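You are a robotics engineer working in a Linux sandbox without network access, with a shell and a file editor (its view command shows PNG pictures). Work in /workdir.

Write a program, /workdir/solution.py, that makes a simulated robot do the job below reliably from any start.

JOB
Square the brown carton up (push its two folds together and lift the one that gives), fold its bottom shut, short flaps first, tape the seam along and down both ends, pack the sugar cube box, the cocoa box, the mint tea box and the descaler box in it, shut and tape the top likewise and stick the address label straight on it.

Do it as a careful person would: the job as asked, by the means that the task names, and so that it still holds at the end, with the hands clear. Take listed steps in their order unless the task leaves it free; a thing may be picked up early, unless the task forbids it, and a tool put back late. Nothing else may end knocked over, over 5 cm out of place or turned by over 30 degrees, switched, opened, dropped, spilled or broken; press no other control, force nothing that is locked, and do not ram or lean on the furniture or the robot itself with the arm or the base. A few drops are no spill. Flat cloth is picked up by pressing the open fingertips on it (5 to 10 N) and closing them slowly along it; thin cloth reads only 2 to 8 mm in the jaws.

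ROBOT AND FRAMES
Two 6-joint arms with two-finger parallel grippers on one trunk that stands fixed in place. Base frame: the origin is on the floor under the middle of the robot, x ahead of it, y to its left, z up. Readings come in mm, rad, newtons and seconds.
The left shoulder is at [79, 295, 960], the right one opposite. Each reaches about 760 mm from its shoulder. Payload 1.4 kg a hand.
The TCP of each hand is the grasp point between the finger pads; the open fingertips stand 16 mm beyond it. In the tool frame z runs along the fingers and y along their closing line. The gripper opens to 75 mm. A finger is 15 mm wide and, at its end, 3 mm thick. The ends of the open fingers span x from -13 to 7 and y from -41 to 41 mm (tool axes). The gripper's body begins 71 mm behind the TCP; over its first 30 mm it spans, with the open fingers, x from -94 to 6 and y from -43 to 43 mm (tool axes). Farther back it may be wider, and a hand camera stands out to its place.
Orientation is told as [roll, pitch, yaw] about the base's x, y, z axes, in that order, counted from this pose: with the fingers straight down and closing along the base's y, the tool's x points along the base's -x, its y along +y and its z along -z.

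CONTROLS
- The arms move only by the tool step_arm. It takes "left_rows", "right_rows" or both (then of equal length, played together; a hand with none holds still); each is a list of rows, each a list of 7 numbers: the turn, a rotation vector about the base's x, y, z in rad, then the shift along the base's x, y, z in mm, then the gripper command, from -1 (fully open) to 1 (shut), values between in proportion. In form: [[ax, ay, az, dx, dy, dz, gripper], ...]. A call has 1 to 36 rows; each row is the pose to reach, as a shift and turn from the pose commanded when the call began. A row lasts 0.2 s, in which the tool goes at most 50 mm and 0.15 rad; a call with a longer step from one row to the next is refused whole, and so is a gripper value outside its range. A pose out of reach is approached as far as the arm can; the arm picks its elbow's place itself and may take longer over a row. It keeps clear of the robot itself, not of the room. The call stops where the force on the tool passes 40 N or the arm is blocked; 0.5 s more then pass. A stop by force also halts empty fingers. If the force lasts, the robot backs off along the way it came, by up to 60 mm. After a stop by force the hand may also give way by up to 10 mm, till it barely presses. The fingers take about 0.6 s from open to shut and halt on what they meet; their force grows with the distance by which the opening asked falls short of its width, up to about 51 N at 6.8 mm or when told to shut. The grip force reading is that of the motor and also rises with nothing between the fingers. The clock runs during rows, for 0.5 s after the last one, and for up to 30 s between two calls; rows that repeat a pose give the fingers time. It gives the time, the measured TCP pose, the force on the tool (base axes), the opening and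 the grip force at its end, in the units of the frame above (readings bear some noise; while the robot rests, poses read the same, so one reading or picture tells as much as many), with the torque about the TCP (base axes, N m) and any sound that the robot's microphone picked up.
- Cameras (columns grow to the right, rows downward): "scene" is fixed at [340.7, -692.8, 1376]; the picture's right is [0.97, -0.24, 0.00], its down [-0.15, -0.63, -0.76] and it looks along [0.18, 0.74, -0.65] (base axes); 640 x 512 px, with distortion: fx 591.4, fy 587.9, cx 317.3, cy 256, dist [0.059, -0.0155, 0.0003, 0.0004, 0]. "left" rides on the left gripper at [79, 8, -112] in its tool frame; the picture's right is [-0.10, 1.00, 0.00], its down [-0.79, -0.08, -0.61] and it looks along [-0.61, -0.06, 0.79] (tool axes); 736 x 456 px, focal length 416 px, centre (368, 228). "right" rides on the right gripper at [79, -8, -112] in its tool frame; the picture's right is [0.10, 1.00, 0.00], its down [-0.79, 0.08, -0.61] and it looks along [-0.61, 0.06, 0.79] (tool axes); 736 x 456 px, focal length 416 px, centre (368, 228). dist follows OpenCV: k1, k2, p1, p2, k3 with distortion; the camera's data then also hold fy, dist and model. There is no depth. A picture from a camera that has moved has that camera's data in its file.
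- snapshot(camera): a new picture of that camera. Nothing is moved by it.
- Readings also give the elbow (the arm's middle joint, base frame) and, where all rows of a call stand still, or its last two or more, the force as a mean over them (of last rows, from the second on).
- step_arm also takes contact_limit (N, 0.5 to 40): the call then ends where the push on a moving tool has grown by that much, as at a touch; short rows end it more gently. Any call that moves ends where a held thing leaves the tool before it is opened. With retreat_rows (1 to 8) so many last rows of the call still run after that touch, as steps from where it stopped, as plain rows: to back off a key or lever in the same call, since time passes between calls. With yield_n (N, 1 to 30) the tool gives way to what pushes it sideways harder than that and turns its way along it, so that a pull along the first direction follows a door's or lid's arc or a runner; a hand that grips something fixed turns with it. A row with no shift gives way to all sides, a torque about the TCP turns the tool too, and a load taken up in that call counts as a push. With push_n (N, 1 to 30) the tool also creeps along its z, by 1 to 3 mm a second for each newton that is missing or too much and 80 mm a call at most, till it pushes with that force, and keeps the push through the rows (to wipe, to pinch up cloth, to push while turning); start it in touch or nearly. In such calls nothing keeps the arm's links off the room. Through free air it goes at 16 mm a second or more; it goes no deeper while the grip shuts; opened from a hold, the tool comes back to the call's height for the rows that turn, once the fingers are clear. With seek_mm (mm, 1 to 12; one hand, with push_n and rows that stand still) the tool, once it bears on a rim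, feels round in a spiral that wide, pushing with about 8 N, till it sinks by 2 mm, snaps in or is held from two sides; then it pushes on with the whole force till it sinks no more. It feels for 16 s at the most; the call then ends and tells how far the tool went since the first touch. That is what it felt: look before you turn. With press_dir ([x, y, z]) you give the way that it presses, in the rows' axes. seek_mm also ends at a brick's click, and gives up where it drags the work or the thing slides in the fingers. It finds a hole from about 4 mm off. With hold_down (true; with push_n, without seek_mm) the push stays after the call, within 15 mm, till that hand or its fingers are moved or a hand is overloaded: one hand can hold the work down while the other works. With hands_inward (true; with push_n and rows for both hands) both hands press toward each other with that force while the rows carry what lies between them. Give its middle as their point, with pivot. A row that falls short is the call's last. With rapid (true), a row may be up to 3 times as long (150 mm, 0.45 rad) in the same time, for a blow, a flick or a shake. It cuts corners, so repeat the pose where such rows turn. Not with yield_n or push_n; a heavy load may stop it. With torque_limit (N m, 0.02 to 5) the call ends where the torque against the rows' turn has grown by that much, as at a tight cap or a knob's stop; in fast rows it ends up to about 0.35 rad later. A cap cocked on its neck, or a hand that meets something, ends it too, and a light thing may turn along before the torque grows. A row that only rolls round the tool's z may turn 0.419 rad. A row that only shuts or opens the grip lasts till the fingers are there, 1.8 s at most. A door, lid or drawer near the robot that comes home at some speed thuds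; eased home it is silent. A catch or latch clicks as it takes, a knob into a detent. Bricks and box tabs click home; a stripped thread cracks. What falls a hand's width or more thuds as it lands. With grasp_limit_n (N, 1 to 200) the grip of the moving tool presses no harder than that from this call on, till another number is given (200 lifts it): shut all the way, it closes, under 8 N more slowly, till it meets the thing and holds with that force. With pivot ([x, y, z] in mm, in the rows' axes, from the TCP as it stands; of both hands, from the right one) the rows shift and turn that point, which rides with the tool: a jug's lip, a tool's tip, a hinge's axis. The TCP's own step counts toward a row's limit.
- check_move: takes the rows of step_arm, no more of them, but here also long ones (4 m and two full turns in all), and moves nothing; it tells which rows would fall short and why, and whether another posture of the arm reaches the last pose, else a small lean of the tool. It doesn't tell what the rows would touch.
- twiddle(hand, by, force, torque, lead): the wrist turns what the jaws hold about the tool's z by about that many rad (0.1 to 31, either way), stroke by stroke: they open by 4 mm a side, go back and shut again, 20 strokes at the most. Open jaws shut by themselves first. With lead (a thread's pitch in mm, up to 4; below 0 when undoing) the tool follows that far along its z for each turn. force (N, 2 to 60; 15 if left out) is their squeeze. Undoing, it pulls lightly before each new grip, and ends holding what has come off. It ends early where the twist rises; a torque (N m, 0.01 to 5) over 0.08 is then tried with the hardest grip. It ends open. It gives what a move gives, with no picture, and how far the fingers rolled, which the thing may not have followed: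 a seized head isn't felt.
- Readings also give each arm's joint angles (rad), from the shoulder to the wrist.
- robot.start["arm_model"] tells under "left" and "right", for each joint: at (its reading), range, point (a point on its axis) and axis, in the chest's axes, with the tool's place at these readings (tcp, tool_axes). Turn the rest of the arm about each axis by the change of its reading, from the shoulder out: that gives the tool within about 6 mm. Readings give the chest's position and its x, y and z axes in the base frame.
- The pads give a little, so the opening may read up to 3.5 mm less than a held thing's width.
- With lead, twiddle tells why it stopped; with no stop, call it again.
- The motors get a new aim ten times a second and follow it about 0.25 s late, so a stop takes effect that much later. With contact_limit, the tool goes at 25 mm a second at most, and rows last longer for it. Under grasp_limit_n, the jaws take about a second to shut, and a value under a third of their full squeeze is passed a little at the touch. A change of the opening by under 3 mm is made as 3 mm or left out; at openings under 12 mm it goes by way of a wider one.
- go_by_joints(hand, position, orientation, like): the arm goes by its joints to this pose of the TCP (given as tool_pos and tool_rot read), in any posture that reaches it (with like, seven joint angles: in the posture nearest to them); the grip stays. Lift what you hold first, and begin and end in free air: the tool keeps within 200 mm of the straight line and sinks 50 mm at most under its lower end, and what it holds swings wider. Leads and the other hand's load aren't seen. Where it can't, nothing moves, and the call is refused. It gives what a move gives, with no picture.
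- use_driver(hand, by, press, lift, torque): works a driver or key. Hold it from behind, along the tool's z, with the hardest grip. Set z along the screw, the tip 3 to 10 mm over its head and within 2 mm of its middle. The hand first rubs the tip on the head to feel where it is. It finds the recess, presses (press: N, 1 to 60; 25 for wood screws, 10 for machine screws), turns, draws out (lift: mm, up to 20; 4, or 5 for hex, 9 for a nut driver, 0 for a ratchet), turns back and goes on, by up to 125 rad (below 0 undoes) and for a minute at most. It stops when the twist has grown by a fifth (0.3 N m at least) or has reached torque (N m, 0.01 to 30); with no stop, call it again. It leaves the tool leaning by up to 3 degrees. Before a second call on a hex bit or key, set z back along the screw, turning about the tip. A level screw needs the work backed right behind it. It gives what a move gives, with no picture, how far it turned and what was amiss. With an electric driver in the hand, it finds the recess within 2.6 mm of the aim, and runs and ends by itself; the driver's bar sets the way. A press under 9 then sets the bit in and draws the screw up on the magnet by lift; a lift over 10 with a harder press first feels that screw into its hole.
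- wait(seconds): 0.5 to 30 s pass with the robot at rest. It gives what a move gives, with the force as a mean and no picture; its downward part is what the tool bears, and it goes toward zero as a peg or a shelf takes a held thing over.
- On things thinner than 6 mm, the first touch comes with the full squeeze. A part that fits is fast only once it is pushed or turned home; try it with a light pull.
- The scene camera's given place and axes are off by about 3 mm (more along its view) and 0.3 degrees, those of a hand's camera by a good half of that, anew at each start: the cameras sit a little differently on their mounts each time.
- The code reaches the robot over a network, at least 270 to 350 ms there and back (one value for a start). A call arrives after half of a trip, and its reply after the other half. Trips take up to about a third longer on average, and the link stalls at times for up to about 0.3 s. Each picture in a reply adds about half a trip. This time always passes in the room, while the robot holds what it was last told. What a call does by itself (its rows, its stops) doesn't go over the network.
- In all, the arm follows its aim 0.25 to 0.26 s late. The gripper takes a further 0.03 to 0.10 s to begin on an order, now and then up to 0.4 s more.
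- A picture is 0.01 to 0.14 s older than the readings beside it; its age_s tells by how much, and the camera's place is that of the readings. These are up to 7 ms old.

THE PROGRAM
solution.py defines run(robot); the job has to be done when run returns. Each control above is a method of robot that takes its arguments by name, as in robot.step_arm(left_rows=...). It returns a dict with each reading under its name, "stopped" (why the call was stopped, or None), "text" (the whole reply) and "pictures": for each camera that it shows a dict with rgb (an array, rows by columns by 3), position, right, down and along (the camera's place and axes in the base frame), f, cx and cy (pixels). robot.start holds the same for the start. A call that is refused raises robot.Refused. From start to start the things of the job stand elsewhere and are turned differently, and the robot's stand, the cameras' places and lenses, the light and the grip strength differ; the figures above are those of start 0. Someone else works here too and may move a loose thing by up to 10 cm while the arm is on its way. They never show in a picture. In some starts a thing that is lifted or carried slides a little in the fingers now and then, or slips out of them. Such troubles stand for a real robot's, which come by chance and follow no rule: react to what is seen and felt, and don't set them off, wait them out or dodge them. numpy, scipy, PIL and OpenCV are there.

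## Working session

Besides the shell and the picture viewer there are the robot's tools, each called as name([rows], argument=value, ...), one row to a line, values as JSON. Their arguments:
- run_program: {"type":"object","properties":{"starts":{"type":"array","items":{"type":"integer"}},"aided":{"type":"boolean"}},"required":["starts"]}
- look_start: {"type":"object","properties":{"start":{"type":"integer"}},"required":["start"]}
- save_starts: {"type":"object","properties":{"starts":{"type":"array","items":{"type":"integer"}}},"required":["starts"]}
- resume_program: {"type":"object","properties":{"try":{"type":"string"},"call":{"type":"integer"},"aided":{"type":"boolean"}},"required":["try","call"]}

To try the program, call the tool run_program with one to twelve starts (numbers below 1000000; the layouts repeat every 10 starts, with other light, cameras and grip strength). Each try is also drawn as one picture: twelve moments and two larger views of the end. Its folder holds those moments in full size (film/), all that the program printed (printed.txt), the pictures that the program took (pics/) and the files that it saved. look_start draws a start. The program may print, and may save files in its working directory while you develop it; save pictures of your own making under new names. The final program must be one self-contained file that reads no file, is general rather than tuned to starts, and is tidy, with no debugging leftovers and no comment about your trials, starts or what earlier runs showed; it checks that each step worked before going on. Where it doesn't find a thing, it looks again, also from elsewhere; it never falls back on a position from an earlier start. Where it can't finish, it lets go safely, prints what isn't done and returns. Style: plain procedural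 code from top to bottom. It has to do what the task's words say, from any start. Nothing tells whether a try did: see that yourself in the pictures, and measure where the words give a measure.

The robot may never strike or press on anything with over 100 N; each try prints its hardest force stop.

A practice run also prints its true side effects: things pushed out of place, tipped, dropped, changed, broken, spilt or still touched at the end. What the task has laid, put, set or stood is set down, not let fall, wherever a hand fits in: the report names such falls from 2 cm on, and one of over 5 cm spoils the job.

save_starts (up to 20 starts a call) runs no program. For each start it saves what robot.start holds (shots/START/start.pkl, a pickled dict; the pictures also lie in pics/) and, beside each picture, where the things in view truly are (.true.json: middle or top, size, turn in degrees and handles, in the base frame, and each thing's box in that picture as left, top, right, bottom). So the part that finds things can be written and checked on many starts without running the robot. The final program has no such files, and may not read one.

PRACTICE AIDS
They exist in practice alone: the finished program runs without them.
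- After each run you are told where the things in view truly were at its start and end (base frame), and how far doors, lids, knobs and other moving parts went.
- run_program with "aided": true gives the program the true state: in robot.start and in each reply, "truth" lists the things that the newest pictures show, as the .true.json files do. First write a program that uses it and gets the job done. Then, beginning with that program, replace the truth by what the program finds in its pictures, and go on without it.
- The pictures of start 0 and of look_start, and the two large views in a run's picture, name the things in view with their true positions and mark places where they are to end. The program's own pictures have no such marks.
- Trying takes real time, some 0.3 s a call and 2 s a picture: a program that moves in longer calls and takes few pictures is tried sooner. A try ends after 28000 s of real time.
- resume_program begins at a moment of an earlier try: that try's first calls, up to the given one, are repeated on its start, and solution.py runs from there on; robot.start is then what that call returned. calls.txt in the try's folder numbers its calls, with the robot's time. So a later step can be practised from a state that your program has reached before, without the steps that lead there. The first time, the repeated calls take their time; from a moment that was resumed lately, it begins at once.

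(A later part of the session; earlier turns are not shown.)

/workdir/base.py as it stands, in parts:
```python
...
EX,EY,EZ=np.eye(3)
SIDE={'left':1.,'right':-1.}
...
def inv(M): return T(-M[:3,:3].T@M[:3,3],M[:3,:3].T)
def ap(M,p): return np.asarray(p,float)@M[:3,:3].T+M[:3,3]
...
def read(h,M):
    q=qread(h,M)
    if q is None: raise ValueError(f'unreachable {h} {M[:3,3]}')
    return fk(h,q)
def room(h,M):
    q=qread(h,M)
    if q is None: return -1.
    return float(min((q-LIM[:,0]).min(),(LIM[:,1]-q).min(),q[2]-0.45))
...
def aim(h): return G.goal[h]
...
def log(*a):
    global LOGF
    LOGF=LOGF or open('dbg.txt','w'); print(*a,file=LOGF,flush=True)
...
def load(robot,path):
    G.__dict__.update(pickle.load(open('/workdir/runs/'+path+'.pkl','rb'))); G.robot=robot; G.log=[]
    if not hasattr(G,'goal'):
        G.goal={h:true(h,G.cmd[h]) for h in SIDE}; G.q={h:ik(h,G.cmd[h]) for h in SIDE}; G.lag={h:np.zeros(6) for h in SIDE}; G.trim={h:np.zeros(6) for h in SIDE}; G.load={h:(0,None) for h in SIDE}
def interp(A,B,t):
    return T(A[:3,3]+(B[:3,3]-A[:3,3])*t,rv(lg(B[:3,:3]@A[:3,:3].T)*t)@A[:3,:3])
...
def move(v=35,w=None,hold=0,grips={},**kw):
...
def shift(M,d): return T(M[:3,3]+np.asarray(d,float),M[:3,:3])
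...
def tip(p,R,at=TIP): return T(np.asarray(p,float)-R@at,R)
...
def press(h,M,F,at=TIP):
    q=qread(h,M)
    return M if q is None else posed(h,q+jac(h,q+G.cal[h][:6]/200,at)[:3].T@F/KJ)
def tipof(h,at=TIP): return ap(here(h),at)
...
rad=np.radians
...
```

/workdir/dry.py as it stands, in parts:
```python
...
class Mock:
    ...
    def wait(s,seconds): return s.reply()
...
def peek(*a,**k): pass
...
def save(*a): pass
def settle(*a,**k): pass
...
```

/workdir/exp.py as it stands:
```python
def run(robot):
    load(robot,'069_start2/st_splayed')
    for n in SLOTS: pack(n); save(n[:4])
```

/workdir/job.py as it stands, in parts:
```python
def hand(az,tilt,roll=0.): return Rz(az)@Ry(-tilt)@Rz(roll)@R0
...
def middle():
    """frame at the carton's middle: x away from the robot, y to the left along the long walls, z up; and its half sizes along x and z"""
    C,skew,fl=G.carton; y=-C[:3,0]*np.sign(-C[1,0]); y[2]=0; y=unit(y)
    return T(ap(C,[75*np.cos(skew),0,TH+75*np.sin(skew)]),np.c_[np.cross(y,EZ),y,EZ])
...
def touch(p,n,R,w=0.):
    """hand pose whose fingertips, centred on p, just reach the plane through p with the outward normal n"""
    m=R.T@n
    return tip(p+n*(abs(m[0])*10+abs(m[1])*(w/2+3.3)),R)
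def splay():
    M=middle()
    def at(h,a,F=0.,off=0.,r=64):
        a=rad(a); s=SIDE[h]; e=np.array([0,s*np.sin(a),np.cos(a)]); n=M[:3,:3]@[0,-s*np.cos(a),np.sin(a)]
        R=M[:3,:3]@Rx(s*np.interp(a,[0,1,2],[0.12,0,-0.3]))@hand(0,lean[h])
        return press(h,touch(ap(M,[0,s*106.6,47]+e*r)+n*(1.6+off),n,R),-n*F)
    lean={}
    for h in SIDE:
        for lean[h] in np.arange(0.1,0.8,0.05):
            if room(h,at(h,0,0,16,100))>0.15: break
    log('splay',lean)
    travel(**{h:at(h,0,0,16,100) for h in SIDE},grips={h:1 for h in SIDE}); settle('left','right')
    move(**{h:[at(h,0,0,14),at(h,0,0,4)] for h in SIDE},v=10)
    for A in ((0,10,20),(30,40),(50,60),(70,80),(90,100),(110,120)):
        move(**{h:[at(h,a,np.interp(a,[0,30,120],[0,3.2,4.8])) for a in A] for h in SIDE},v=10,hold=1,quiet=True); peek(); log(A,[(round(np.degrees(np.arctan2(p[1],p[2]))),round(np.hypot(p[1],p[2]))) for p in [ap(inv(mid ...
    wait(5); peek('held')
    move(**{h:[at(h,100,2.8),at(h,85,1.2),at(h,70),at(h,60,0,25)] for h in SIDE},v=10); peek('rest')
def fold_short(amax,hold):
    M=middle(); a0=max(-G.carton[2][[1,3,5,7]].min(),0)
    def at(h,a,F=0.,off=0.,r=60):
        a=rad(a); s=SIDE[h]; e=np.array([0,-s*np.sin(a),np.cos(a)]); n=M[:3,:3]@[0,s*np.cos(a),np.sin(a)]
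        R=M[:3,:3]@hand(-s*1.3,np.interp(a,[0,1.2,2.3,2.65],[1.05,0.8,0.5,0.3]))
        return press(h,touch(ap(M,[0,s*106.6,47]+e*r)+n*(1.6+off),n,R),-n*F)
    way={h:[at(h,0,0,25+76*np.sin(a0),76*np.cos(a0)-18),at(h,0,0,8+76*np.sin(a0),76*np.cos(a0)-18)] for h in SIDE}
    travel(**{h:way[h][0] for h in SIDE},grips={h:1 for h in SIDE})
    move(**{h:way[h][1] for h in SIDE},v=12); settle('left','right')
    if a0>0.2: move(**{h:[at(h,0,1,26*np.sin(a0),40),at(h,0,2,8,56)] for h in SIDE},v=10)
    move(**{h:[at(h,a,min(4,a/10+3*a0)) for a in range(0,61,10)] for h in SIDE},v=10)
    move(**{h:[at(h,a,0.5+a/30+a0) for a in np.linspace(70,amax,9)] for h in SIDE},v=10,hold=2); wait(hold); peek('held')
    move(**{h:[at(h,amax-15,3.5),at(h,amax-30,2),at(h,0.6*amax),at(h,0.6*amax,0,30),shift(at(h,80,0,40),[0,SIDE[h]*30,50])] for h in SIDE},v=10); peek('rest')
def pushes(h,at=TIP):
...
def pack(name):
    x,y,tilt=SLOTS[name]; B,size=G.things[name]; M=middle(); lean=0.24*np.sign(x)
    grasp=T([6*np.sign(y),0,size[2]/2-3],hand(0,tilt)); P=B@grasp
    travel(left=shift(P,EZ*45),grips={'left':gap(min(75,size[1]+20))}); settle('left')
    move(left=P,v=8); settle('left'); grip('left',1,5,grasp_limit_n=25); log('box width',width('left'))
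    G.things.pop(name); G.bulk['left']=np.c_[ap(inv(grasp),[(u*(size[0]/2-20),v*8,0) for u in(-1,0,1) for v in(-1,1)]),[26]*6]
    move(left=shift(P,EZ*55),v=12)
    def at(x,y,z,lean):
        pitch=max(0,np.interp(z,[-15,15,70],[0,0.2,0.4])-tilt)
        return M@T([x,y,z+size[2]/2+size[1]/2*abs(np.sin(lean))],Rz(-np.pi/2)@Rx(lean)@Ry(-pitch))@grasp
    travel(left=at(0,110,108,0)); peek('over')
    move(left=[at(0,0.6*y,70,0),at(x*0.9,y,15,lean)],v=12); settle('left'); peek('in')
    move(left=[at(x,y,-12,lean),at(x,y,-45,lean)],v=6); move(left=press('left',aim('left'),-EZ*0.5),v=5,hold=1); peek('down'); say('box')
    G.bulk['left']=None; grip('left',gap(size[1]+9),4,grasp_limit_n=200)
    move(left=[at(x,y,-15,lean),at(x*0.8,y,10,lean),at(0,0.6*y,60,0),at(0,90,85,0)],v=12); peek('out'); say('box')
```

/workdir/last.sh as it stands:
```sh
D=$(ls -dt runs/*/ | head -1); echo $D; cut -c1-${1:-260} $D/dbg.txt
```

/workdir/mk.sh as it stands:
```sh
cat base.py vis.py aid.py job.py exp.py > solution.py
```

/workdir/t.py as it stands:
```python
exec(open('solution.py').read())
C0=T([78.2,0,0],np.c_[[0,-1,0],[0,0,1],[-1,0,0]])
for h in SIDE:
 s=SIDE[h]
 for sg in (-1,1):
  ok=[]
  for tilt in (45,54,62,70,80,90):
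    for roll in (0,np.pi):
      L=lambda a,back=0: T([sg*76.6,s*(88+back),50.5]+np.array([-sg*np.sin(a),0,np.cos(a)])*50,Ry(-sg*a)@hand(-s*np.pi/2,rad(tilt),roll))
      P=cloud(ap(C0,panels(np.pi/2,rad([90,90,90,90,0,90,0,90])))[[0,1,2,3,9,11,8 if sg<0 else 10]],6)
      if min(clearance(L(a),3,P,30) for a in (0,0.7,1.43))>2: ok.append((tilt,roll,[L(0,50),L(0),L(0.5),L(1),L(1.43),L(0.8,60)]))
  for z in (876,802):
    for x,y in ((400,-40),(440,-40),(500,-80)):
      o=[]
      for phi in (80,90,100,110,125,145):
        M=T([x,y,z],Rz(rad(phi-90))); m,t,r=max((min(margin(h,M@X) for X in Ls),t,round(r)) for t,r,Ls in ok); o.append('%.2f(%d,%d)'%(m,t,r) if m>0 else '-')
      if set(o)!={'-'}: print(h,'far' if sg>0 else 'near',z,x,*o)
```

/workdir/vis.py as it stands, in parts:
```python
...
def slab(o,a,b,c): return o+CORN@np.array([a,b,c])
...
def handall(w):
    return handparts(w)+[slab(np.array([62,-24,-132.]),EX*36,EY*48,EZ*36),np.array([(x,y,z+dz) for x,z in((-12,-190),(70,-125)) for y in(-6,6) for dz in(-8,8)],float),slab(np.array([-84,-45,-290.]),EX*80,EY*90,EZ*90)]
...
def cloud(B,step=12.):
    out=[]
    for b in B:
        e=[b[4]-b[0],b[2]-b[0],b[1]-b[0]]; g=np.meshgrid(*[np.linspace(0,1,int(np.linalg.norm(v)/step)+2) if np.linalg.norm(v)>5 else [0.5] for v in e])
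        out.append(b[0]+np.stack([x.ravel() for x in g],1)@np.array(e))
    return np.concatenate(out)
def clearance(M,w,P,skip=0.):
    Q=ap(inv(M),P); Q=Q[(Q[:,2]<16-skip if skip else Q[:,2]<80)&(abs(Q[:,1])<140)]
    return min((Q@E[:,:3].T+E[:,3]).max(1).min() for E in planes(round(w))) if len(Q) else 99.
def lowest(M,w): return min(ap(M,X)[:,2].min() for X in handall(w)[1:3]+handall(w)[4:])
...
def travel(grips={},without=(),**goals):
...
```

```bash
cd /workdir; sed -i 's/clearance(L(a),3,P,30) for a in (0,0.7,1.43))>2/clearance(L(a),3,P,62) for a in (0,0.7,1.43))>0/; s/  for z in (876,802):/  print(h,sg,[(t,round(r)) for t,r,_ in ok])\n  for z in (876,802)*bool(ok):/' t.py; python3 t.py | sed 's/np.float64//g'
```

```text
left -1 [(45, 3), (54, 3), (62, 3), (70, 3), (80, 0), (80, 3), (90, 0), (90, 3)]
left near 876 400 - 0.04(90,0) 0.18(80,0) 0.11(80,0) - -
left near 876 440 - 0.03(90,0) 0.17(80,0) 0.22(80,0) 0.05(80,0) -
left near 876 500 - 0.12(90,0) 0.33(90,0) 0.39(80,0) 0.24(80,0) 0.13(80,0)
left near 802 400 - 0.04(80,0) 0.03(80,0) - - -
left near 802 440 - 0.03(90,0) 0.17(80,0) - - -
left near 802 500 - 0.12(90,0) 0.24(80,0) 0.20(80,0) 0.01(80,0) -
left 1 [(45, 3), (54, 3), (62, 3), (70, 3), (80, 0), (80, 3), (90, 0), (90, 3)]
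left far 876 400 0.21(62,3) 0.15(45,3) - - - -
left far 876 440 - 0.18(45,3) 0.09(80,0) 0.00(80,0) - -
left far 876 500 - 0.20(80,0) 0.28(80,0) 0.19(80,0) 0.13(80,0) 0.18(80,0)
left far 802 400 0.23(70,3) - - - - -
left far 802 440 0.20(54,3) 0.11(62,3) - - - -
left far 802 500 - 0.20(80,0) 0.07(90,0) - - -
right -1 [(45, 3), (54, 3), (62, 3), (70, 3), (80, 0), (80, 3), (90, 0), (90, 3)]
right near 876 400 0.01(80,0) - - - - -
right near 876 440 0.01(80,0) - - - - -
right near 802 400 0.01(80,0) - - - - -
right near 802 440 0.01(80,0) - - - - -
right 1 [(45, 3), (54, 3), (62, 3), (70, 3), (80, 0), (80, 3), (90, 0), (90, 3)]
right far 876 400 0.08(62,3) 0.24(62,3) - - - -
right far 876 440 0.15(54,3) 0.19(54,3) - - - -
right far 876 500 0.30(62,3) - - - - -
right far 802 400 - 0.09(80,3) 0.12(54,3) - - -
right far 802 440 - 0.19(70,3) - - - -
right far 802 500 0.22(70,3) - - - - -
```

```bash
cd /workdir; python3 - <<'E'
s=open('job.py').read()
s=s.replace("R=M[:3,:3]@hand(-s*1.3,np.interp(a,[0,1.2,2.3,2.65],[1.05,0.8,0.5,0.3]))","R=M[:3,:3]@hand(-s*az[h],np.interp(a,[0,1.2,2.3,2.65],[1.05,0.8,0.5,0.3]))")
s=s.replace("    way={h:[at(h,0,0,25+76*np.sin(a0)","""    az={}
    for h in SIDE:
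        def worst(a):
            az[h]=a; return min(room(h,P) for P in [at(h,0,0,25+76*np.sin(a0),76*np.cos(a0)-18)]+[at(h,b,F) for b in(0,40,80,amax) for F in(0,5)])
        az[h]=max(np.arange(0.6,1.5,0.1),key=lambda a:min(worst(a),0.18)-0.05*abs(a-1.3)); log(h,az[h],worst(az[h]))
    way={h:[at(h,0,0,25+76*np.sin(a0)""")
s=s.replace("at(x,y,-45,lean)],v=6); move(left=press('left',aim('left'),-EZ*0.5)","at(x,y,-48,lean)],v=6); move(left=press('left',aim('left'),-EZ*1.2)")
s=s.replace("wait(hold); peek('held')\n","peek('held'); wait(hold); peek('held')\n")
s=s.replace("    if a0>0.2: move(**{h:[at(h,0,1,26*np.sin(a0),40),at(h,0,2,8,56)] for h in SIDE},v=10)","    if a0>0.2: move(**{h:[at(h,0,1,26*np.sin(a0),40),at(h,0,2,8,56)] for h in SIDE},v=10); peek('up')")
open('job.py','w').write(s)
open('exp.py','w').write('''def run(robot):
    load(robot,'070_start2/st_suga'); fold_short(132,30); save('short')
''')
E
sh mk.sh; python3 dry.py; head -3 tmp/dry/dbg.txt
```

```text
dry ok, calls 419 worst (0.17816541765273186, 'left', 411, array([ 0.1, -0.4,  2.9, -0.2,  0.8, -0.5]))
left 1.4 0.18780625931009665
right 0.9999999999999999 0.3249200737776554
travel left 2 lack 0
```

resume_program(try="070_start2", call=411, aided=true)

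```text
start 2: the program ran to its end; ended at 1039 s after 14 calls; force stops 0; side effects: none; picture: runs/071_start2/film.png
truly, at the start (base frame, mm): brown carton middle [455.0, 44.0, 752.0], turned -90.0 degrees; sugar cube box middle [360.0, 244.0, 768.0], turned 0.0 degrees; brown carton inside top [410.0, 44.0, 828.0], turned -90.0 degrees; cocoa box middle [360.0, 344.0, 770.0], turned 0.0 degrees; mint tea box middle [485.0, 244.0, 770.0], turned 0.0 degrees; descaler box middle [485.0, 344.0, 765.0], turned 0.0 degrees; address label middle [614.0, 269.0, 825.0], turned -90.0 degrees; brown carton front bottom flap middle [366.0, 44.0, 752.0], turned to 0.0 degrees (shut 90.0, open 0.0); brown carton left bottom flap middle [370.0, 74.0, 758.0], turned to 0.0 degrees (shut 90.0, open 0.0); brown carton back bottom flap middle [366.0, -106.0, 761.0], turned to 0.0 degrees (shut 90.0, open 0.0); brown carton right bottom flap middle [370.0, -136.0, 754.0], turned to -0.0 degrees (shut 90.0, open 0.0); brown carton left wall middle [455.0, 74.0, 758.0], turned to 2.0 degrees (shut 90.0, open 0.0); brown carton back wall middle [455.0, -106.0, 761.0], turned to 178.0 degrees (shut 90.0, open 0.0); brown carton right wall middle [455.0, -136.0, 754.0], turned to 2.0 degrees (shut 90.0, open 0.0); brown carton left top flap middle [540.0, 74.0, 758.0], turned to 0.0 degrees (shut 90.0, open 0.0); brown carton front top flap middle [544.0, 44.0, 752.0], turned to 0.0 degrees (shut 90.0, open 0.0)
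truly, at the end (base frame, mm): brown carton middle [508.0, -28.0, 802.0], turned -63.0 degrees; sugar cube box middle [391.0, -41.0, 775.0], turned -63.0 degrees; cocoa box middle [452.0, -6.0, 777.0], turned -62.0 degrees; mint tea box middle [495.0, -99.0, 777.0], turned -63.0 degrees; descaler box middle [433.0, -126.0, 772.0], turned -63.0 degrees; address label middle [614.0, 269.0, 825.0], turned -90.0 degrees; brown carton left top flap middle [411.0, -3.0, 856.0], turned to 79.8 degrees (shut 90.0, open 0.0); brown carton back top flap middle [374.0, -104.0, 891.0], turned to -1.4 degrees (shut 90.0, open 0.0); brown carton right top flap middle [471.0, -128.0, 849.0], turned to 90.7 degrees (shut 90.0, open 0.0); brown carton front top flap middle [508.0, -28.0, 891.0], turned to 0.1 degrees (shut 90.0, open 0.0); brown carton left wall middle [393.0, 29.0, 802.0], turned to 87.4 degrees (shut 90.0, open 0.0); brown carton right wall middle [490.0, -161.0, 802.0], turned to 87.4 degrees (shut 90.0, open 0.0); brown carton back wall middle [375.0, -104.0, 802.0], turned to 92.6 degrees (shut 90.0, open 0.0); brown carton left bottom flap middle [412.0, -4.0, 755.0], turned to 89.7 degrees (shut 90.0, open 0.0); brown carton front bottom flap middle [474.0, -45.0, 752.0], turned to 90.0 degrees (shut 90.0, open 0.0); red tape gun middle [506.0, -361.0, 779.0], turned 58.0 degrees
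truly, parts that move: brown carton front bottom flap turns from 90 (shut) to 0 (open) degrees: 0 at the start, 0 to 90.1 on the way, 90 at the end; brown carton left bottom flap turns from 90 (shut) to 0 (open) degrees: 0 at the start, 0 to 95.3 on the way, 89.7 at the end; brown carton back bottom flap turns from 90 (shut) to 0 (open) degrees: 0 at the start, 0 to 0 on the way, 0 at the end; brown carton right bottom flap turns from 90 (shut) to 0 (open) degrees: -0 at the start, -0 to 95.3 on the way, 89.8 at the end; brown carton left wall turns from 90 (shut) to 0 (open) degrees: 2 at the start, 2 to 87.4 on the way, 87.4 at the end; brown carton back wall turns from 90 (shut) to 0 (open) degrees: 178 at the start, 92.6 to 178 on the way, 92.6 at the end; brown carton right wall turns from 90 (shut) to 0 (open) degrees: 2 at the start, 2 to 87.4 on the way, 87.4 at the end; brown carton left top flap turns from 90 (shut) to 0 (open) degrees: 0 at the start, -71.1 to 132.1 on the way, 79.8 at the end
SAVED short call 425
```

```bash
cd /workdir; sh last.sh 260 | sed 's/u \[.*skew//'
```

```text
runs/071_start2/
left 1.4 0.18780625931009665
right 0.9999999999999999 0.3249200737776554
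travel left 2 lack 0
travel right 0 lack 0
#414 t=987.3 L [337.9 136.2 857.6] e=[ 3.5 -0.8  0.3] r=[ 0.2  0.2 -0.1] F=[-3.9  3.   2.4] w=0.0/38.1; R [ 510.  -243.1  851.5] e=[-0.  -0.5 -5.8] r=[ 0.3  0.6 -0. ] F=[ 7.9 -4.1 -0.5] w=0.0/41.7; 
   settled 2 ('left', array([-0.3, -0.5, -0.1])) ('right', array([0.2, 0.1, 0.1]))
#417 t=992.8 L [364.5  70.9 909.4] e=[-4.5  5.7 -9.1] r=[1.4 1.3 0.7] F=[-3.   2.5 -1. ] w=0.0/38.3; R [ 477.3 -173.1  914.1] e=[ 5.2 -4.2  2. ] r=[-0.4 -1.6 -0.6] F=[ 6.9 -2.6 -0.2] w=0.0/41.3; 
   TRUE up mid [441.6 -66.1 802.2]  87 flaps [ 90.  90.  90.  90.   0.   8.   1. -27.] 9 0.8
#419 t=996.9 L [389.8  12.3 887.3] e=[ 2.5 -2.1  7.6] r=[-1.4 -1.   0. ] F=[-3.7  4.2  3.3] w=0.0/38.6; R [ 447.4 -119.   887.6] e=[10.7 -3.4  8. ] r=[-0.1 -2.7 -0.7] F=[ 1.  -1.3  4.1] w=0.0/41.3; 
#420 t=1001.8 L [402.3   5.2 833.7] e=[ 35.  -39.8  32.4] r=[-9.4 -8.7 -1.2] F=[-1.2 -0.5  5.1] w=0.0/37.9; R [ 451.3 -126.9  824.9] e=[ 0.4 11.4 11.1] r=[ 2.7 -0.5  0.8] F=[-3.4  0.1  3. ] w=0.0/41.5; 
   TRUE held mid [441.6 -66.  802.2]  87 flaps [ 90.  90.  90.  90.   0. 129.  -2. 132.] 9 0.8
   TRUE held mid [441.5 -65.7 802.3]  87 flaps [ 90.  90.  90.  90.   0. 130.  -1. 132.] 9 0.5
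#424 t=1038.8 L [395.1  39.4 962.9] e=[-0.8 -0.2 -2.9] r=[-0.4  0.1 -0.3] F=[ 0.2 -1.1 -2.7] w=0.0/38.3; R [ 449.7 -144.7  966.9] e=[-0.3 -0.2  0.7] r=[ 0.1 -0.2  0.1] F=[-4.5  1.  -3.3] w=0.0/41.8; 
   TRUE rest mid [441.4 -65.8 802.2]  87 flaps [90. 90. 90. 90.  0. 91. -1. 80.] 9 0.6
```

```bash
cd /workdir; python3 - <<'E'
s=open('job.py').read()
s+='''def handcloud(M,w):
    out=[]
    for X in handall(w):
        E=ConvexHull(X).simplices; t=np.array([(a,b,4-a-b) for a in range(5) for b in range(5-a)])/4
        out.append((t@X[E]).reshape(-1,3))
    return ap(M,np.concatenate(out))
def long_push(h,M,side,R,a,F=0.,off=0.):
    r=np.interp(a,[0,50],[57,62]); a=rad(a); e=np.array([-side*np.sin(a),0,np.cos(a)]); n=M[:3,:3]@[side*np.cos(a),0,np.sin(a)]
    return press(h,touch(ap(M,[side*76.6,0,50.5]+e*r)+n*(1.6+off),n,R),-n*F)
def long_posture(h,M,side,amax,other):
    P=np.r_[cloud([ap(M,slab(np.array([-78,-108,-52.]),EX*156,EY*216,EZ*102))]),other]
    def score(o):
        R=hand(*o); ways=[long_push(h,M,side,R,*w) for w in((0,0,25),(0,),(amax/2,),(amax,),(amax/2,5),(amax,6.5))]; m=min(room(h,X) for X in ways)
        if m<0.02: return m
        gaps=[clearance(X,0,P,30) for X in ways[1:4]]+[clearance(ways[1],0,ap(M,[[side*78,y,127] for y in range(-102,103,6)]),42),lowest(ways[3],0)-760]
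        return 10+min(m,0.2)*12+min(*gaps,12)/5-abs(o[1]-1.1)*0.3-(hand(*o)[:,2]@M[:3,0])*side*0.4
    o=max([(-SIDE[h]*a,t,r) for a in np.arange(0,2.01,0.2) for t in(0.7,0.9,1.1,1.3) for r in(0,np.pi/2,-np.pi/2)],key=score); log('long',h,o,score(o))
    return hand(*o)
LONGF=lambda a: np.interp(a,[0,30,80],[0,4.2,6.5])
def arcs(tag,hs):
    peek(tag); log('   tips',[(h,round(np.degrees(np.arctan2(p[0],p[2]))),round(np.hypot(p[0],p[2])),round(p[1])) for h in hs for p in [ap(inv(middle()),tipof(h))*[-SIDE[h],1,1]+[76.6,0,-50.5]]])
def catch_short():
    M=middle(); hold=lambda z,F=0: press('right',tip(ap(M,[-24,0,z]),M[:3,:3]@hand(0,0.4),np.array([7,0,16.])),-EZ*F)
    travel(right=hold(90),grips={'right':-1}); move(right=hold(70),v=10); settle('right'); move(right=[hold(48),hold(34,3)],v=6,hold=1); peek('hold')
    R=long_posture('left',M,1,68,handcloud(hold(34),75)); at=lambda *a: long_push('left',M,1,R,*a)
    travel(left=at(0,0,25),grips={'left':1}); move(left=at(0,0,8),v=12); settle('left')
    for A in ((0,10,20),(30,40),(50,60,70)): move(left=[at(a,LONGF(a)) for a in A],v=10,hold=1); arcs('far',['left'])
    wait(3); move(left=[at(55,2.5),at(40),at(35,0,25)],v=10); move(right=[hold(55),shift(hold(140),-M[:3,0]*25)],v=12); peek('caught')
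def fold_long():
    M=middle(); amax=78; middleplane=ap(M,[[0,y,z] for y in range(-150,151,12) for z in range(60,260,12)])
    R={h:long_posture(h,M,SIDE[h],amax,middleplane) for h in SIDE}; at=lambda h,*a: long_push(h,M,SIDE[h],R[h],*a)
    travel(**{h:at(h,0,0,25) for h in SIDE},grips={h:1 for h in SIDE}); move(**{h:at(h,0,0,8) for h in SIDE},v=12); settle('left','right')
    for A in ((0,10,20),(30,40),(50,60),(70,amax)): move(**{h:[at(h,a,LONGF(a)) for a in A] for h in SIDE},v=10,hold=1); arcs('both',SIDE)
    wait(4); move(**{h:[at(h,62,2.8),at(h,46),at(h,40,0,30)] for h in SIDE},v=10); peek('rest')
'''
open('job.py','w').write(s)
open('exp.py','w').write('''def run(robot):
    load(robot,'071_start2/st_short'); catch_short(); save('caught'); fold_long(); save('long')
''')
E
sh mk.sh; time python3 dry.py; grep -E "^long|lack|MARGIN" tmp/dry/dbg.txt | sed 's/np.float64//g'
```

```text
dry ok, calls 445 worst (0.16600640504876701, 'left', 436, array([ 0.3,  1.2,  0.6,  1.1,  0.2, -1.3]))
travel right 1 lack 0
long left ((-1.6), 1.3, 1.5707963267948966) 12.6932010416906
travel left 1 lack 0
long left ((-1.8), 1.3, 0) 13.195535175319467
long right ((0.4), 1.1, 0) 15.155552760096386
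travel left 1 lack 0
travel right 2 lack 0
real	0m8.451s
user	0m7.049s
sys	0m0.212s
```

```bash
cd /workdir && ls && wc -l base.py vis.py aid.py job.py exp.py && cat base.py
```

```text
aid.py
an.py
base.py
cal1.py
cal2.py
cal3.py
dry.py
exp.py
job.py
last.sh
mk.sh
mont.py
pics
pics.sh
runs
shots
solution.py
start0
t.py
tmp
vis.py
zoom.py
  220 base.py
  260 vis.py
   28 aid.py
  286 job.py
    2 exp.py
  796 total
import numpy as np, cv2, pickle, time
from scipy.spatial.transform import Rotation as Rot
from scipy.optimize import least_squares
np.set_printoptions(precision=1,suppress=True,linewidth=200)
R0=np.diag([-1.,1,-1])
EX,EY,EZ=np.eye(3)
SIDE={'left':1.,'right':-1.}
LIM=np.array([[-2.583,3.019],[-1.536,2.059],[0.035,3.054],[-1.536,1.536],[0.035,3.107],[-2.059,2.059]])
def rv(v): return Rot.from_rotvec(v).as_matrix()
def lg(R): return Rot.from_matrix(R).as_rotvec()
def Rx(a): return rv(EX*a)
def Ry(a): return rv(EY*a)
def Rz(a): return rv(EZ*a)
def Rof(rpy): return Rot.from_euler('xyz',rpy).as_matrix()@R0
def rpy(R): return Rot.from_matrix(R@R0).as_euler('xyz')
def unit(v): v=np.asarray(v,float); return v/np.linalg.norm(v)
def T(p,R=np.eye(3)):
    M=np.eye(4); M[:3,:3]=R; M[:3,3]=p; return M
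def inv(M): return T(-M[:3,:3].T@M[:3,3],M[:3,:3].T)
def ap(M,p): return np.asarray(p,float)@M[:3,:3].T+M[:3,3]
def fk(h,q,full=False):
    s=-SIDE[h]
    R=Rz(s*q[0]); p=np.array([60,300*SIDE[h],960.])+R@[20,0,0]; pts=[p]
    R=R@Ry(q[1]); p=p+R@[0,0,264]; pts.append(p)
    R=R@Ry(q[2]); p=p+R@[-60,0,245]; pts.append(p)
    R=R@Ry(q[3]); p=p+R@[0,0,74]; pts.append(p)
    R=R@Rx(s*(q[4]-np.pi/2))@Rz(s*q[5])
    M=T(p+R@[44,0,166.3],R)
    return (M,pts) if full else M
def ik(h,M):
    s=-SIDE[h]; R=M[:3,:3]; W=M[:3,3]-R@[44,0,166.3]-[60,300*SIDE[h],960.]
    az=np.arctan2(W[1],W[0]); Rl=Rz(-az)@R; z=Rl[:,2]
    th=np.arctan2(z[0],z[2]); 
    if th<-0.5: th+=2*np.pi
    b=-np.arcsin(np.clip(z[1],-1,1))
    R6=(Ry(th)@Rx(b)).T@Rl; q6=np.arctan2(R6[1,0],R6[0,0])
    r=np.hypot(W[0],W[1])-20-74*np.sin(th); zz=W[2]-74*np.cos(th)
    L2=np.hypot(245,60); d=np.hypot(r,zz); c=(d*d-264**2-L2**2)/(2*264*L2)
    if abs(c)>1: return None
    e=np.arccos(c); q2=np.arctan2(r,zz)-np.arctan2(L2*np.sin(e),264+L2*np.cos(e)); q3=e+np.arctan2(60,245)
    return np.array([s*az,q2,q3,th-q2-q3,np.pi/2+s*b,s*q6])
def margin(h,M):
    q=ik(h,M)
    if q is None: return -1.
    return float(min((q-LIM[:,0]).min(),(LIM[:,1]-q).min(),q[2]-0.45))
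CAM={}
for h_,s_ in SIDE.items():
    a_=unit([-0.61,-0.06*s_,0.79]); r_=np.array([-0.1*s_,1,0]); r_=unit(r_-a_*(a_@r_))
    CAM[h_]=T([79,8*s_,-112],np.c_[r_,np.cross(a_,r_),a_])
class S: pass
G=S()
G.cal={h:np.zeros(18) for h in SIDE}; G.scene=np.zeros(6)
def dT(x): return T(x[:3],rv(np.asarray(x[3:6])/200))
def basefix(h,c): 
    o=T([60,300*SIDE[h],960.]); return o@dT(c[6:12])@inv(o)
def ikq(h,M):
    q=ik(h,M)
    if q is None: raise ValueError(f'unreachable {h} {M[:3,3]}')
    return q
def true(h,M,c=None):
    c=G.cal[h] if c is None else c
    return basefix(h,c)@fk(h,ikq(h,M)+c[:6]/200)
def posed(h,q): return basefix(h,G.cal[h])@fk(h,q+G.cal[h][:6]/200)
def qread(h,M):
    q=ik(h,inv(basefix(h,G.cal[h]))@M)
    return None if q is None else q-G.cal[h][:6]/200
def read(h,M):
    q=qread(h,M)
    if q is None: raise ValueError(f'unreachable {h} {M[:3,3]}')
    return fk(h,q)
def room(h,M):
    q=qread(h,M)
    if q is None: return -1.
    return float(min((q-LIM[:,0]).min(),(LIM[:,1]-q).min(),q[2]-0.45))
def joints(r,h): return np.delete(np.array(r[h+'_joint angles']),2)
def meas(h,r=None):
    r=r or G.last
    return T(r[h+'_tool_pos'],Rof(r[h+'_tool_rot']))
def here(h): return true(h,meas(h))
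def aim(h): return G.goal[h]
TIP0=np.array([-3,0,16.])
def force(h): return np.array(G.last.get(h+'_mean force',G.last[h+'_wrist_force']))
def width(h): return G.last[h+'_gripper_width']
LOGF=None
def log(*a):
    global LOGF
    LOGF=LOGF or open('dbg.txt','w'); print(*a,file=LOGF,flush=True)
def init(robot):
    G.robot=robot; G.last=robot.start; G.n=0; G.log=[]; G.truth={}
    if 'left_tool_pos' in G.last:
        G.cmd={}; G.goal={}; G.q={}; G.lag={}; G.trim={}; G.grip={h:-1. for h in SIDE}; G.load={h:(0,None) for h in SIDE}
        for h in SIDE: resync(h)
def save(name):
    pickle.dump({k:v for k,v in G.__dict__.items() if k not in('robot','log')},open(f'st_{name}.pkl','wb')); print('SAVED',name,'call',G.n)
def load(robot,path):
    G.__dict__.update(pickle.load(open('/workdir/runs/'+path+'.pkl','rb'))); G.robot=robot; G.log=[]
    if not hasattr(G,'goal'):
        G.goal={h:true(h,G.cmd[h]) for h in SIDE}; G.q={h:ik(h,G.cmd[h]) for h in SIDE}; G.lag={h:np.zeros(6) for h in SIDE}; G.trim={h:np.zeros(6) for h in SIDE}; G.load={h:(0,None) for h in SIDE}
def interp(A,B,t):
    return T(A[:3,3]+(B[:3,3]-A[:3,3])*t,rv(lg(B[:3,:3]@A[:3,:3].T)*t)@A[:3,:3])
def nsteps(A,B,v,w=None):
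    w=w or min(0.13,v*0.005)
    return max(1,int(np.ceil(max(np.linalg.norm(B[:3,3]-A[:3,3])/v,np.linalg.norm(lg(B[:3,:3]@A[:3,:3].T))/w))))
FRIC=np.array([4,11,9,10,9,7])/1000
def command(h,M):
    q=qread(h,M)
    if q is None: raise ValueError(f'unreachable {h} {M[:3,3]}')
    G.lag[h]=np.clip(G.lag[h]+4*(q-G.q[h]),-FRIC,FRIC); G.q[h]=q
    w,at=G.load[h]
    return fk(h,q+G.lag[h]+G.trim[h]+(jac(h,q,at)[2]*w/KJ if w else 0))
def resync(h):
    G.cmd[h]=meas(h); G.goal[h]=here(h); G.q[h]=qread(h,here(h)); G.lag[h]=np.zeros(6); G.trim[h]=np.zeros(6)
def play(paths,grips={},quiet=False,**kw):
    rows={h:[] for h in paths}; cur=dict(G.cmd); n=len(next(iter(paths.values())))
    gs={h:np.broadcast_to(grips.get(h,G.grip[h]),n) for h in paths}
    for i in range(n):
        new={h:command(h,P[i]) for h,P in paths.items()}; k=max(nsteps(cur[h],new[h],48,0.145) for h in paths)
        for h in paths: rows[h]+=[(interp(cur[h],new[h],(j+1)/k),gs[h][i]) for j in range(k)]
        cur.update(new)
    for h,P in paths.items(): G.goal[h]=P[-1]
    for i in range(0,len(next(iter(rows.values()))),36):
        args={}
        for h,P in rows.items():
            C=G.cmd[h]
            args[h+'_rows']=[[round(float(x),5) for x in list(lg(M[:3,:3]@C[:3,:3].T))+list(M[:3,3]-C[:3,3])+[g]] for M,g in P[i:i+36]]
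        r=G.robot.step_arm(**args,**kw); G.n+=1; G.last=r
        extra=[l for l in r['text'].split('\n') if not l.startswith(('left_','right_','chest','clock','left joints','right joints'))]
        short=any('short' in l or 'reach' in l for l in extra)
        if not quiet or extra:
            log(f'#{G.n} t={r["clock"]}',*[f'{h[0].upper()} {here(h)[:3,3]} e={here(h)[:3,3]-G.goal[h][:3,3]} r={np.degrees(lg(here(h)[:3,:3]@G.goal[h][:3,:3].T))} F={force(h)} w={width(h)}/{r[h+"_grasp_force"]};' for h in paths],extra or '')
        for h,P in rows.items():
            G.cmd[h],G.grip[h]=P[i:i+36][-1]
            if r['stopped'] or 'push_n' in kw or 'yield_n' in kw: resync(h)
        if r['stopped']: break
    return r
def move(v=35,w=None,hold=0,grips={},**kw):
    goals={h:kw.pop(h) for h in SIDE if h in kw}
    goals={h:(g if isinstance(g,list) else [g]) for h,g in goals.items()}
    paths={h:[] for h in goals}; cur={h:aim(h) for h in goals}
    for k in range(len(next(iter(goals.values())))):
        n=max(nsteps(cur[h],goals[h][k],v,w) for h in goals)
        for h in goals:
            paths[h]+=[interp(cur[h],goals[h][k],(i+1)/n) for i in range(n)]; cur[h]=goals[h][k]
    for h in goals:
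        paths[h]+=[cur[h]]*hold
        m=min(room(h,M) for M in paths[h])
        if m<0.01: log('MARGIN',h,m,qread(h,min(paths[h],key=lambda M:room(h,M))))
    return play(paths,grips,**kw)
def settle(*hs,tol=1.5,n=3,at=TIP0):
    for k in range(n):
        off=[h for h in hs if np.linalg.norm(ap(here(h),at)-ap(aim(h),at))>tol or np.linalg.norm(lg(here(h)[:3,:3]@aim(h)[:3,:3].T))>tol*0.012]
        if not off: break
        for h in off:
            e=G.q[h]-qread(h,here(h)); lag=np.where(abs(e)>0.003,np.sign(e)*FRIC,G.lag[h])
            G.trim[h]=np.clip(G.trim[h]+np.where(lag*G.lag[h]>0,e,e*0.5),-0.06,0.06); G.lag[h]=np.where(lag*G.lag[h]>0,G.lag[h],(lag+G.lag[h]*0)*0.6)
        play({h:[aim(h)]*2 for h in off},quiet=True)
    log('   settled',k,*[(h,ap(here(h),at)-ap(aim(h),at)) for h in hs])
def jmove(v=42,grips={},quiet=False,**goals):
    qs={h:(G.q[h],qread(h,M)) for h,M in goals.items()}
    for h,M in goals.items(): assert room(h,M)>0,(h,qs[h][1])
    n=2
    while True:
        P={h:[posed(h,a+(b-a)*i/n) for i in range(n+1)] for h,(a,b) in qs.items()}
        if max(nsteps(a,b,v,0.13) for p in P.values() for a,b in zip(p,p[1:]))==1: break
        n+=1+n//6
    return play({h:p[1:] for h,p in P.items()},grips,quiet)
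def grip(h,g,n=3,**kw): return play({h:[aim(h)]*n},{h:g},**kw)
def gap(w): return 1-2*w/75
def wait(s): G.last=G.robot.wait(seconds=s); G.n+=1
def shift(M,d): return T(M[:3,3]+np.asarray(d,float),M[:3,:3])
def snap(c):
    r=G.robot.snapshot(camera=c); G.n+=1
    p=r['pictures'][c]; G.truth={t['name']:t for t in r.get('truth',[])}
    p['raw']=T(p['position'],np.c_[p['right'],p['down'],p['along']]); p['name']=c
    if c!='scene': p['hand']=meas(c); p['mount']=inv(meas(c))@p['raw']; p['width']=width(c)
    p['pose']=campose(p)
    G.log.append(dict(n=G.n,cam=c,pic=p,truth=G.truth,hands={h:here(h) for h in SIDE},read={k:v for k,v in G.last.items() if k not in('pictures','truth')}))
    return p
def campose(p,c=None):
    h=p['name']
    if h=='scene': return p['raw']@dT(G.scene if c is None else c)
    c=G.cal[h] if c is None else c
    return true(h,p['hand'],c)@p['mount']@dT(c[12:])
def dump(): pickle.dump(G.log,open('log.pkl','wb'))
def view(h,target,az,el,dist,row=110,col=368,roll=0.):
    d=np.array([np.cos(az)*np.cos(el),np.sin(az)*np.cos(el),-np.sin(el)])
    r=np.array([-np.sin(az),np.cos(az),0]); Rc=np.c_[r,np.cross(d,r),d]@Rz(roll)
    ray=unit([(col-368)/416,(row-228)/416,1]); ax=np.cross(ray,EZ); 
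    Rc=Rc@rv(unit(ax)*np.arccos(ray[2])) if np.linalg.norm(ax)>1e-6 else Rc
    return T(np.asarray(target,float)-d*dist,Rc)@inv(CAM[h])
def say(*names):
    o=[]
    for n,t in G.truth.items():
        if any(k in n for k in names):
            n=n.replace('brown carton ','').replace(' flap','').replace('bottom','b').replace('top','t')
            o.append(f"{n}={t['now']:.0f}" if 'now' in t else f"{n}={t.get('centre',t.get('top'))},y{t.get('yaw')},t{t.get('tilt')}")
    log('   TRUE',' | '.join(sorted(o)))
KJ=np.array([80,80,80,10,10,10.])
TIP=np.array([-3,0,16.])
def tip(p,R,at=TIP): return T(np.asarray(p,float)-R@at,R)
def jac(h,q,at):
    M=fk(h,q); J=[]
    for d in np.eye(6)*1e-5:
        N=fk(h,q+d); J.append(np.r_[(ap(N,at)-ap(M,at))/1000,lg(N[:3,:3]@M[:3,:3].T)]/1e-5)
    return np.array(J).T
def press(h,M,F,at=TIP):
    q=qread(h,M)
    return M if q is None else posed(h,q+jac(h,q+G.cal[h][:6]/200,at)[:3].T@F/KJ)
def tipof(h,at=TIP): return ap(here(h),at)
def gunR(phi,lam):
    d=np.array([np.cos(phi),np.sin(phi),0]); x=-EZ*np.cos(lam)-d*np.sin(lam); y=-d*np.cos(lam)+EZ*np.sin(lam)
    return np.c_[x,y,np.cross(x,y)]
rad=np.radians
def tell(*skip):
    for n,t in G.truth.items():
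        if not any(k in n for k in ('box','shirt','crate','carton','label')+skip): log('   T',{k:v for k,v in t.items() if k not in('box',)})
def anchor(h):
    M=read(h,aim(h)); G.last=G.robot.go_by_joints(hand=h,position=[float(x) for x in M[:3,3]],orientation=[float(x) for x in rpy(M[:3,:3])]); G.n+=1
    G.cmd[h]=M; G.q[h]=qread(h,aim(h)); G.lag[h]=np.zeros(6); G.trim[h]=np.zeros(6)
    log('anchor',h,here(h)[:3,3]-aim(h)[:3,3],np.degrees(lg(here(h)[:3,:3]@aim(h)[:3,:3].T)))
```

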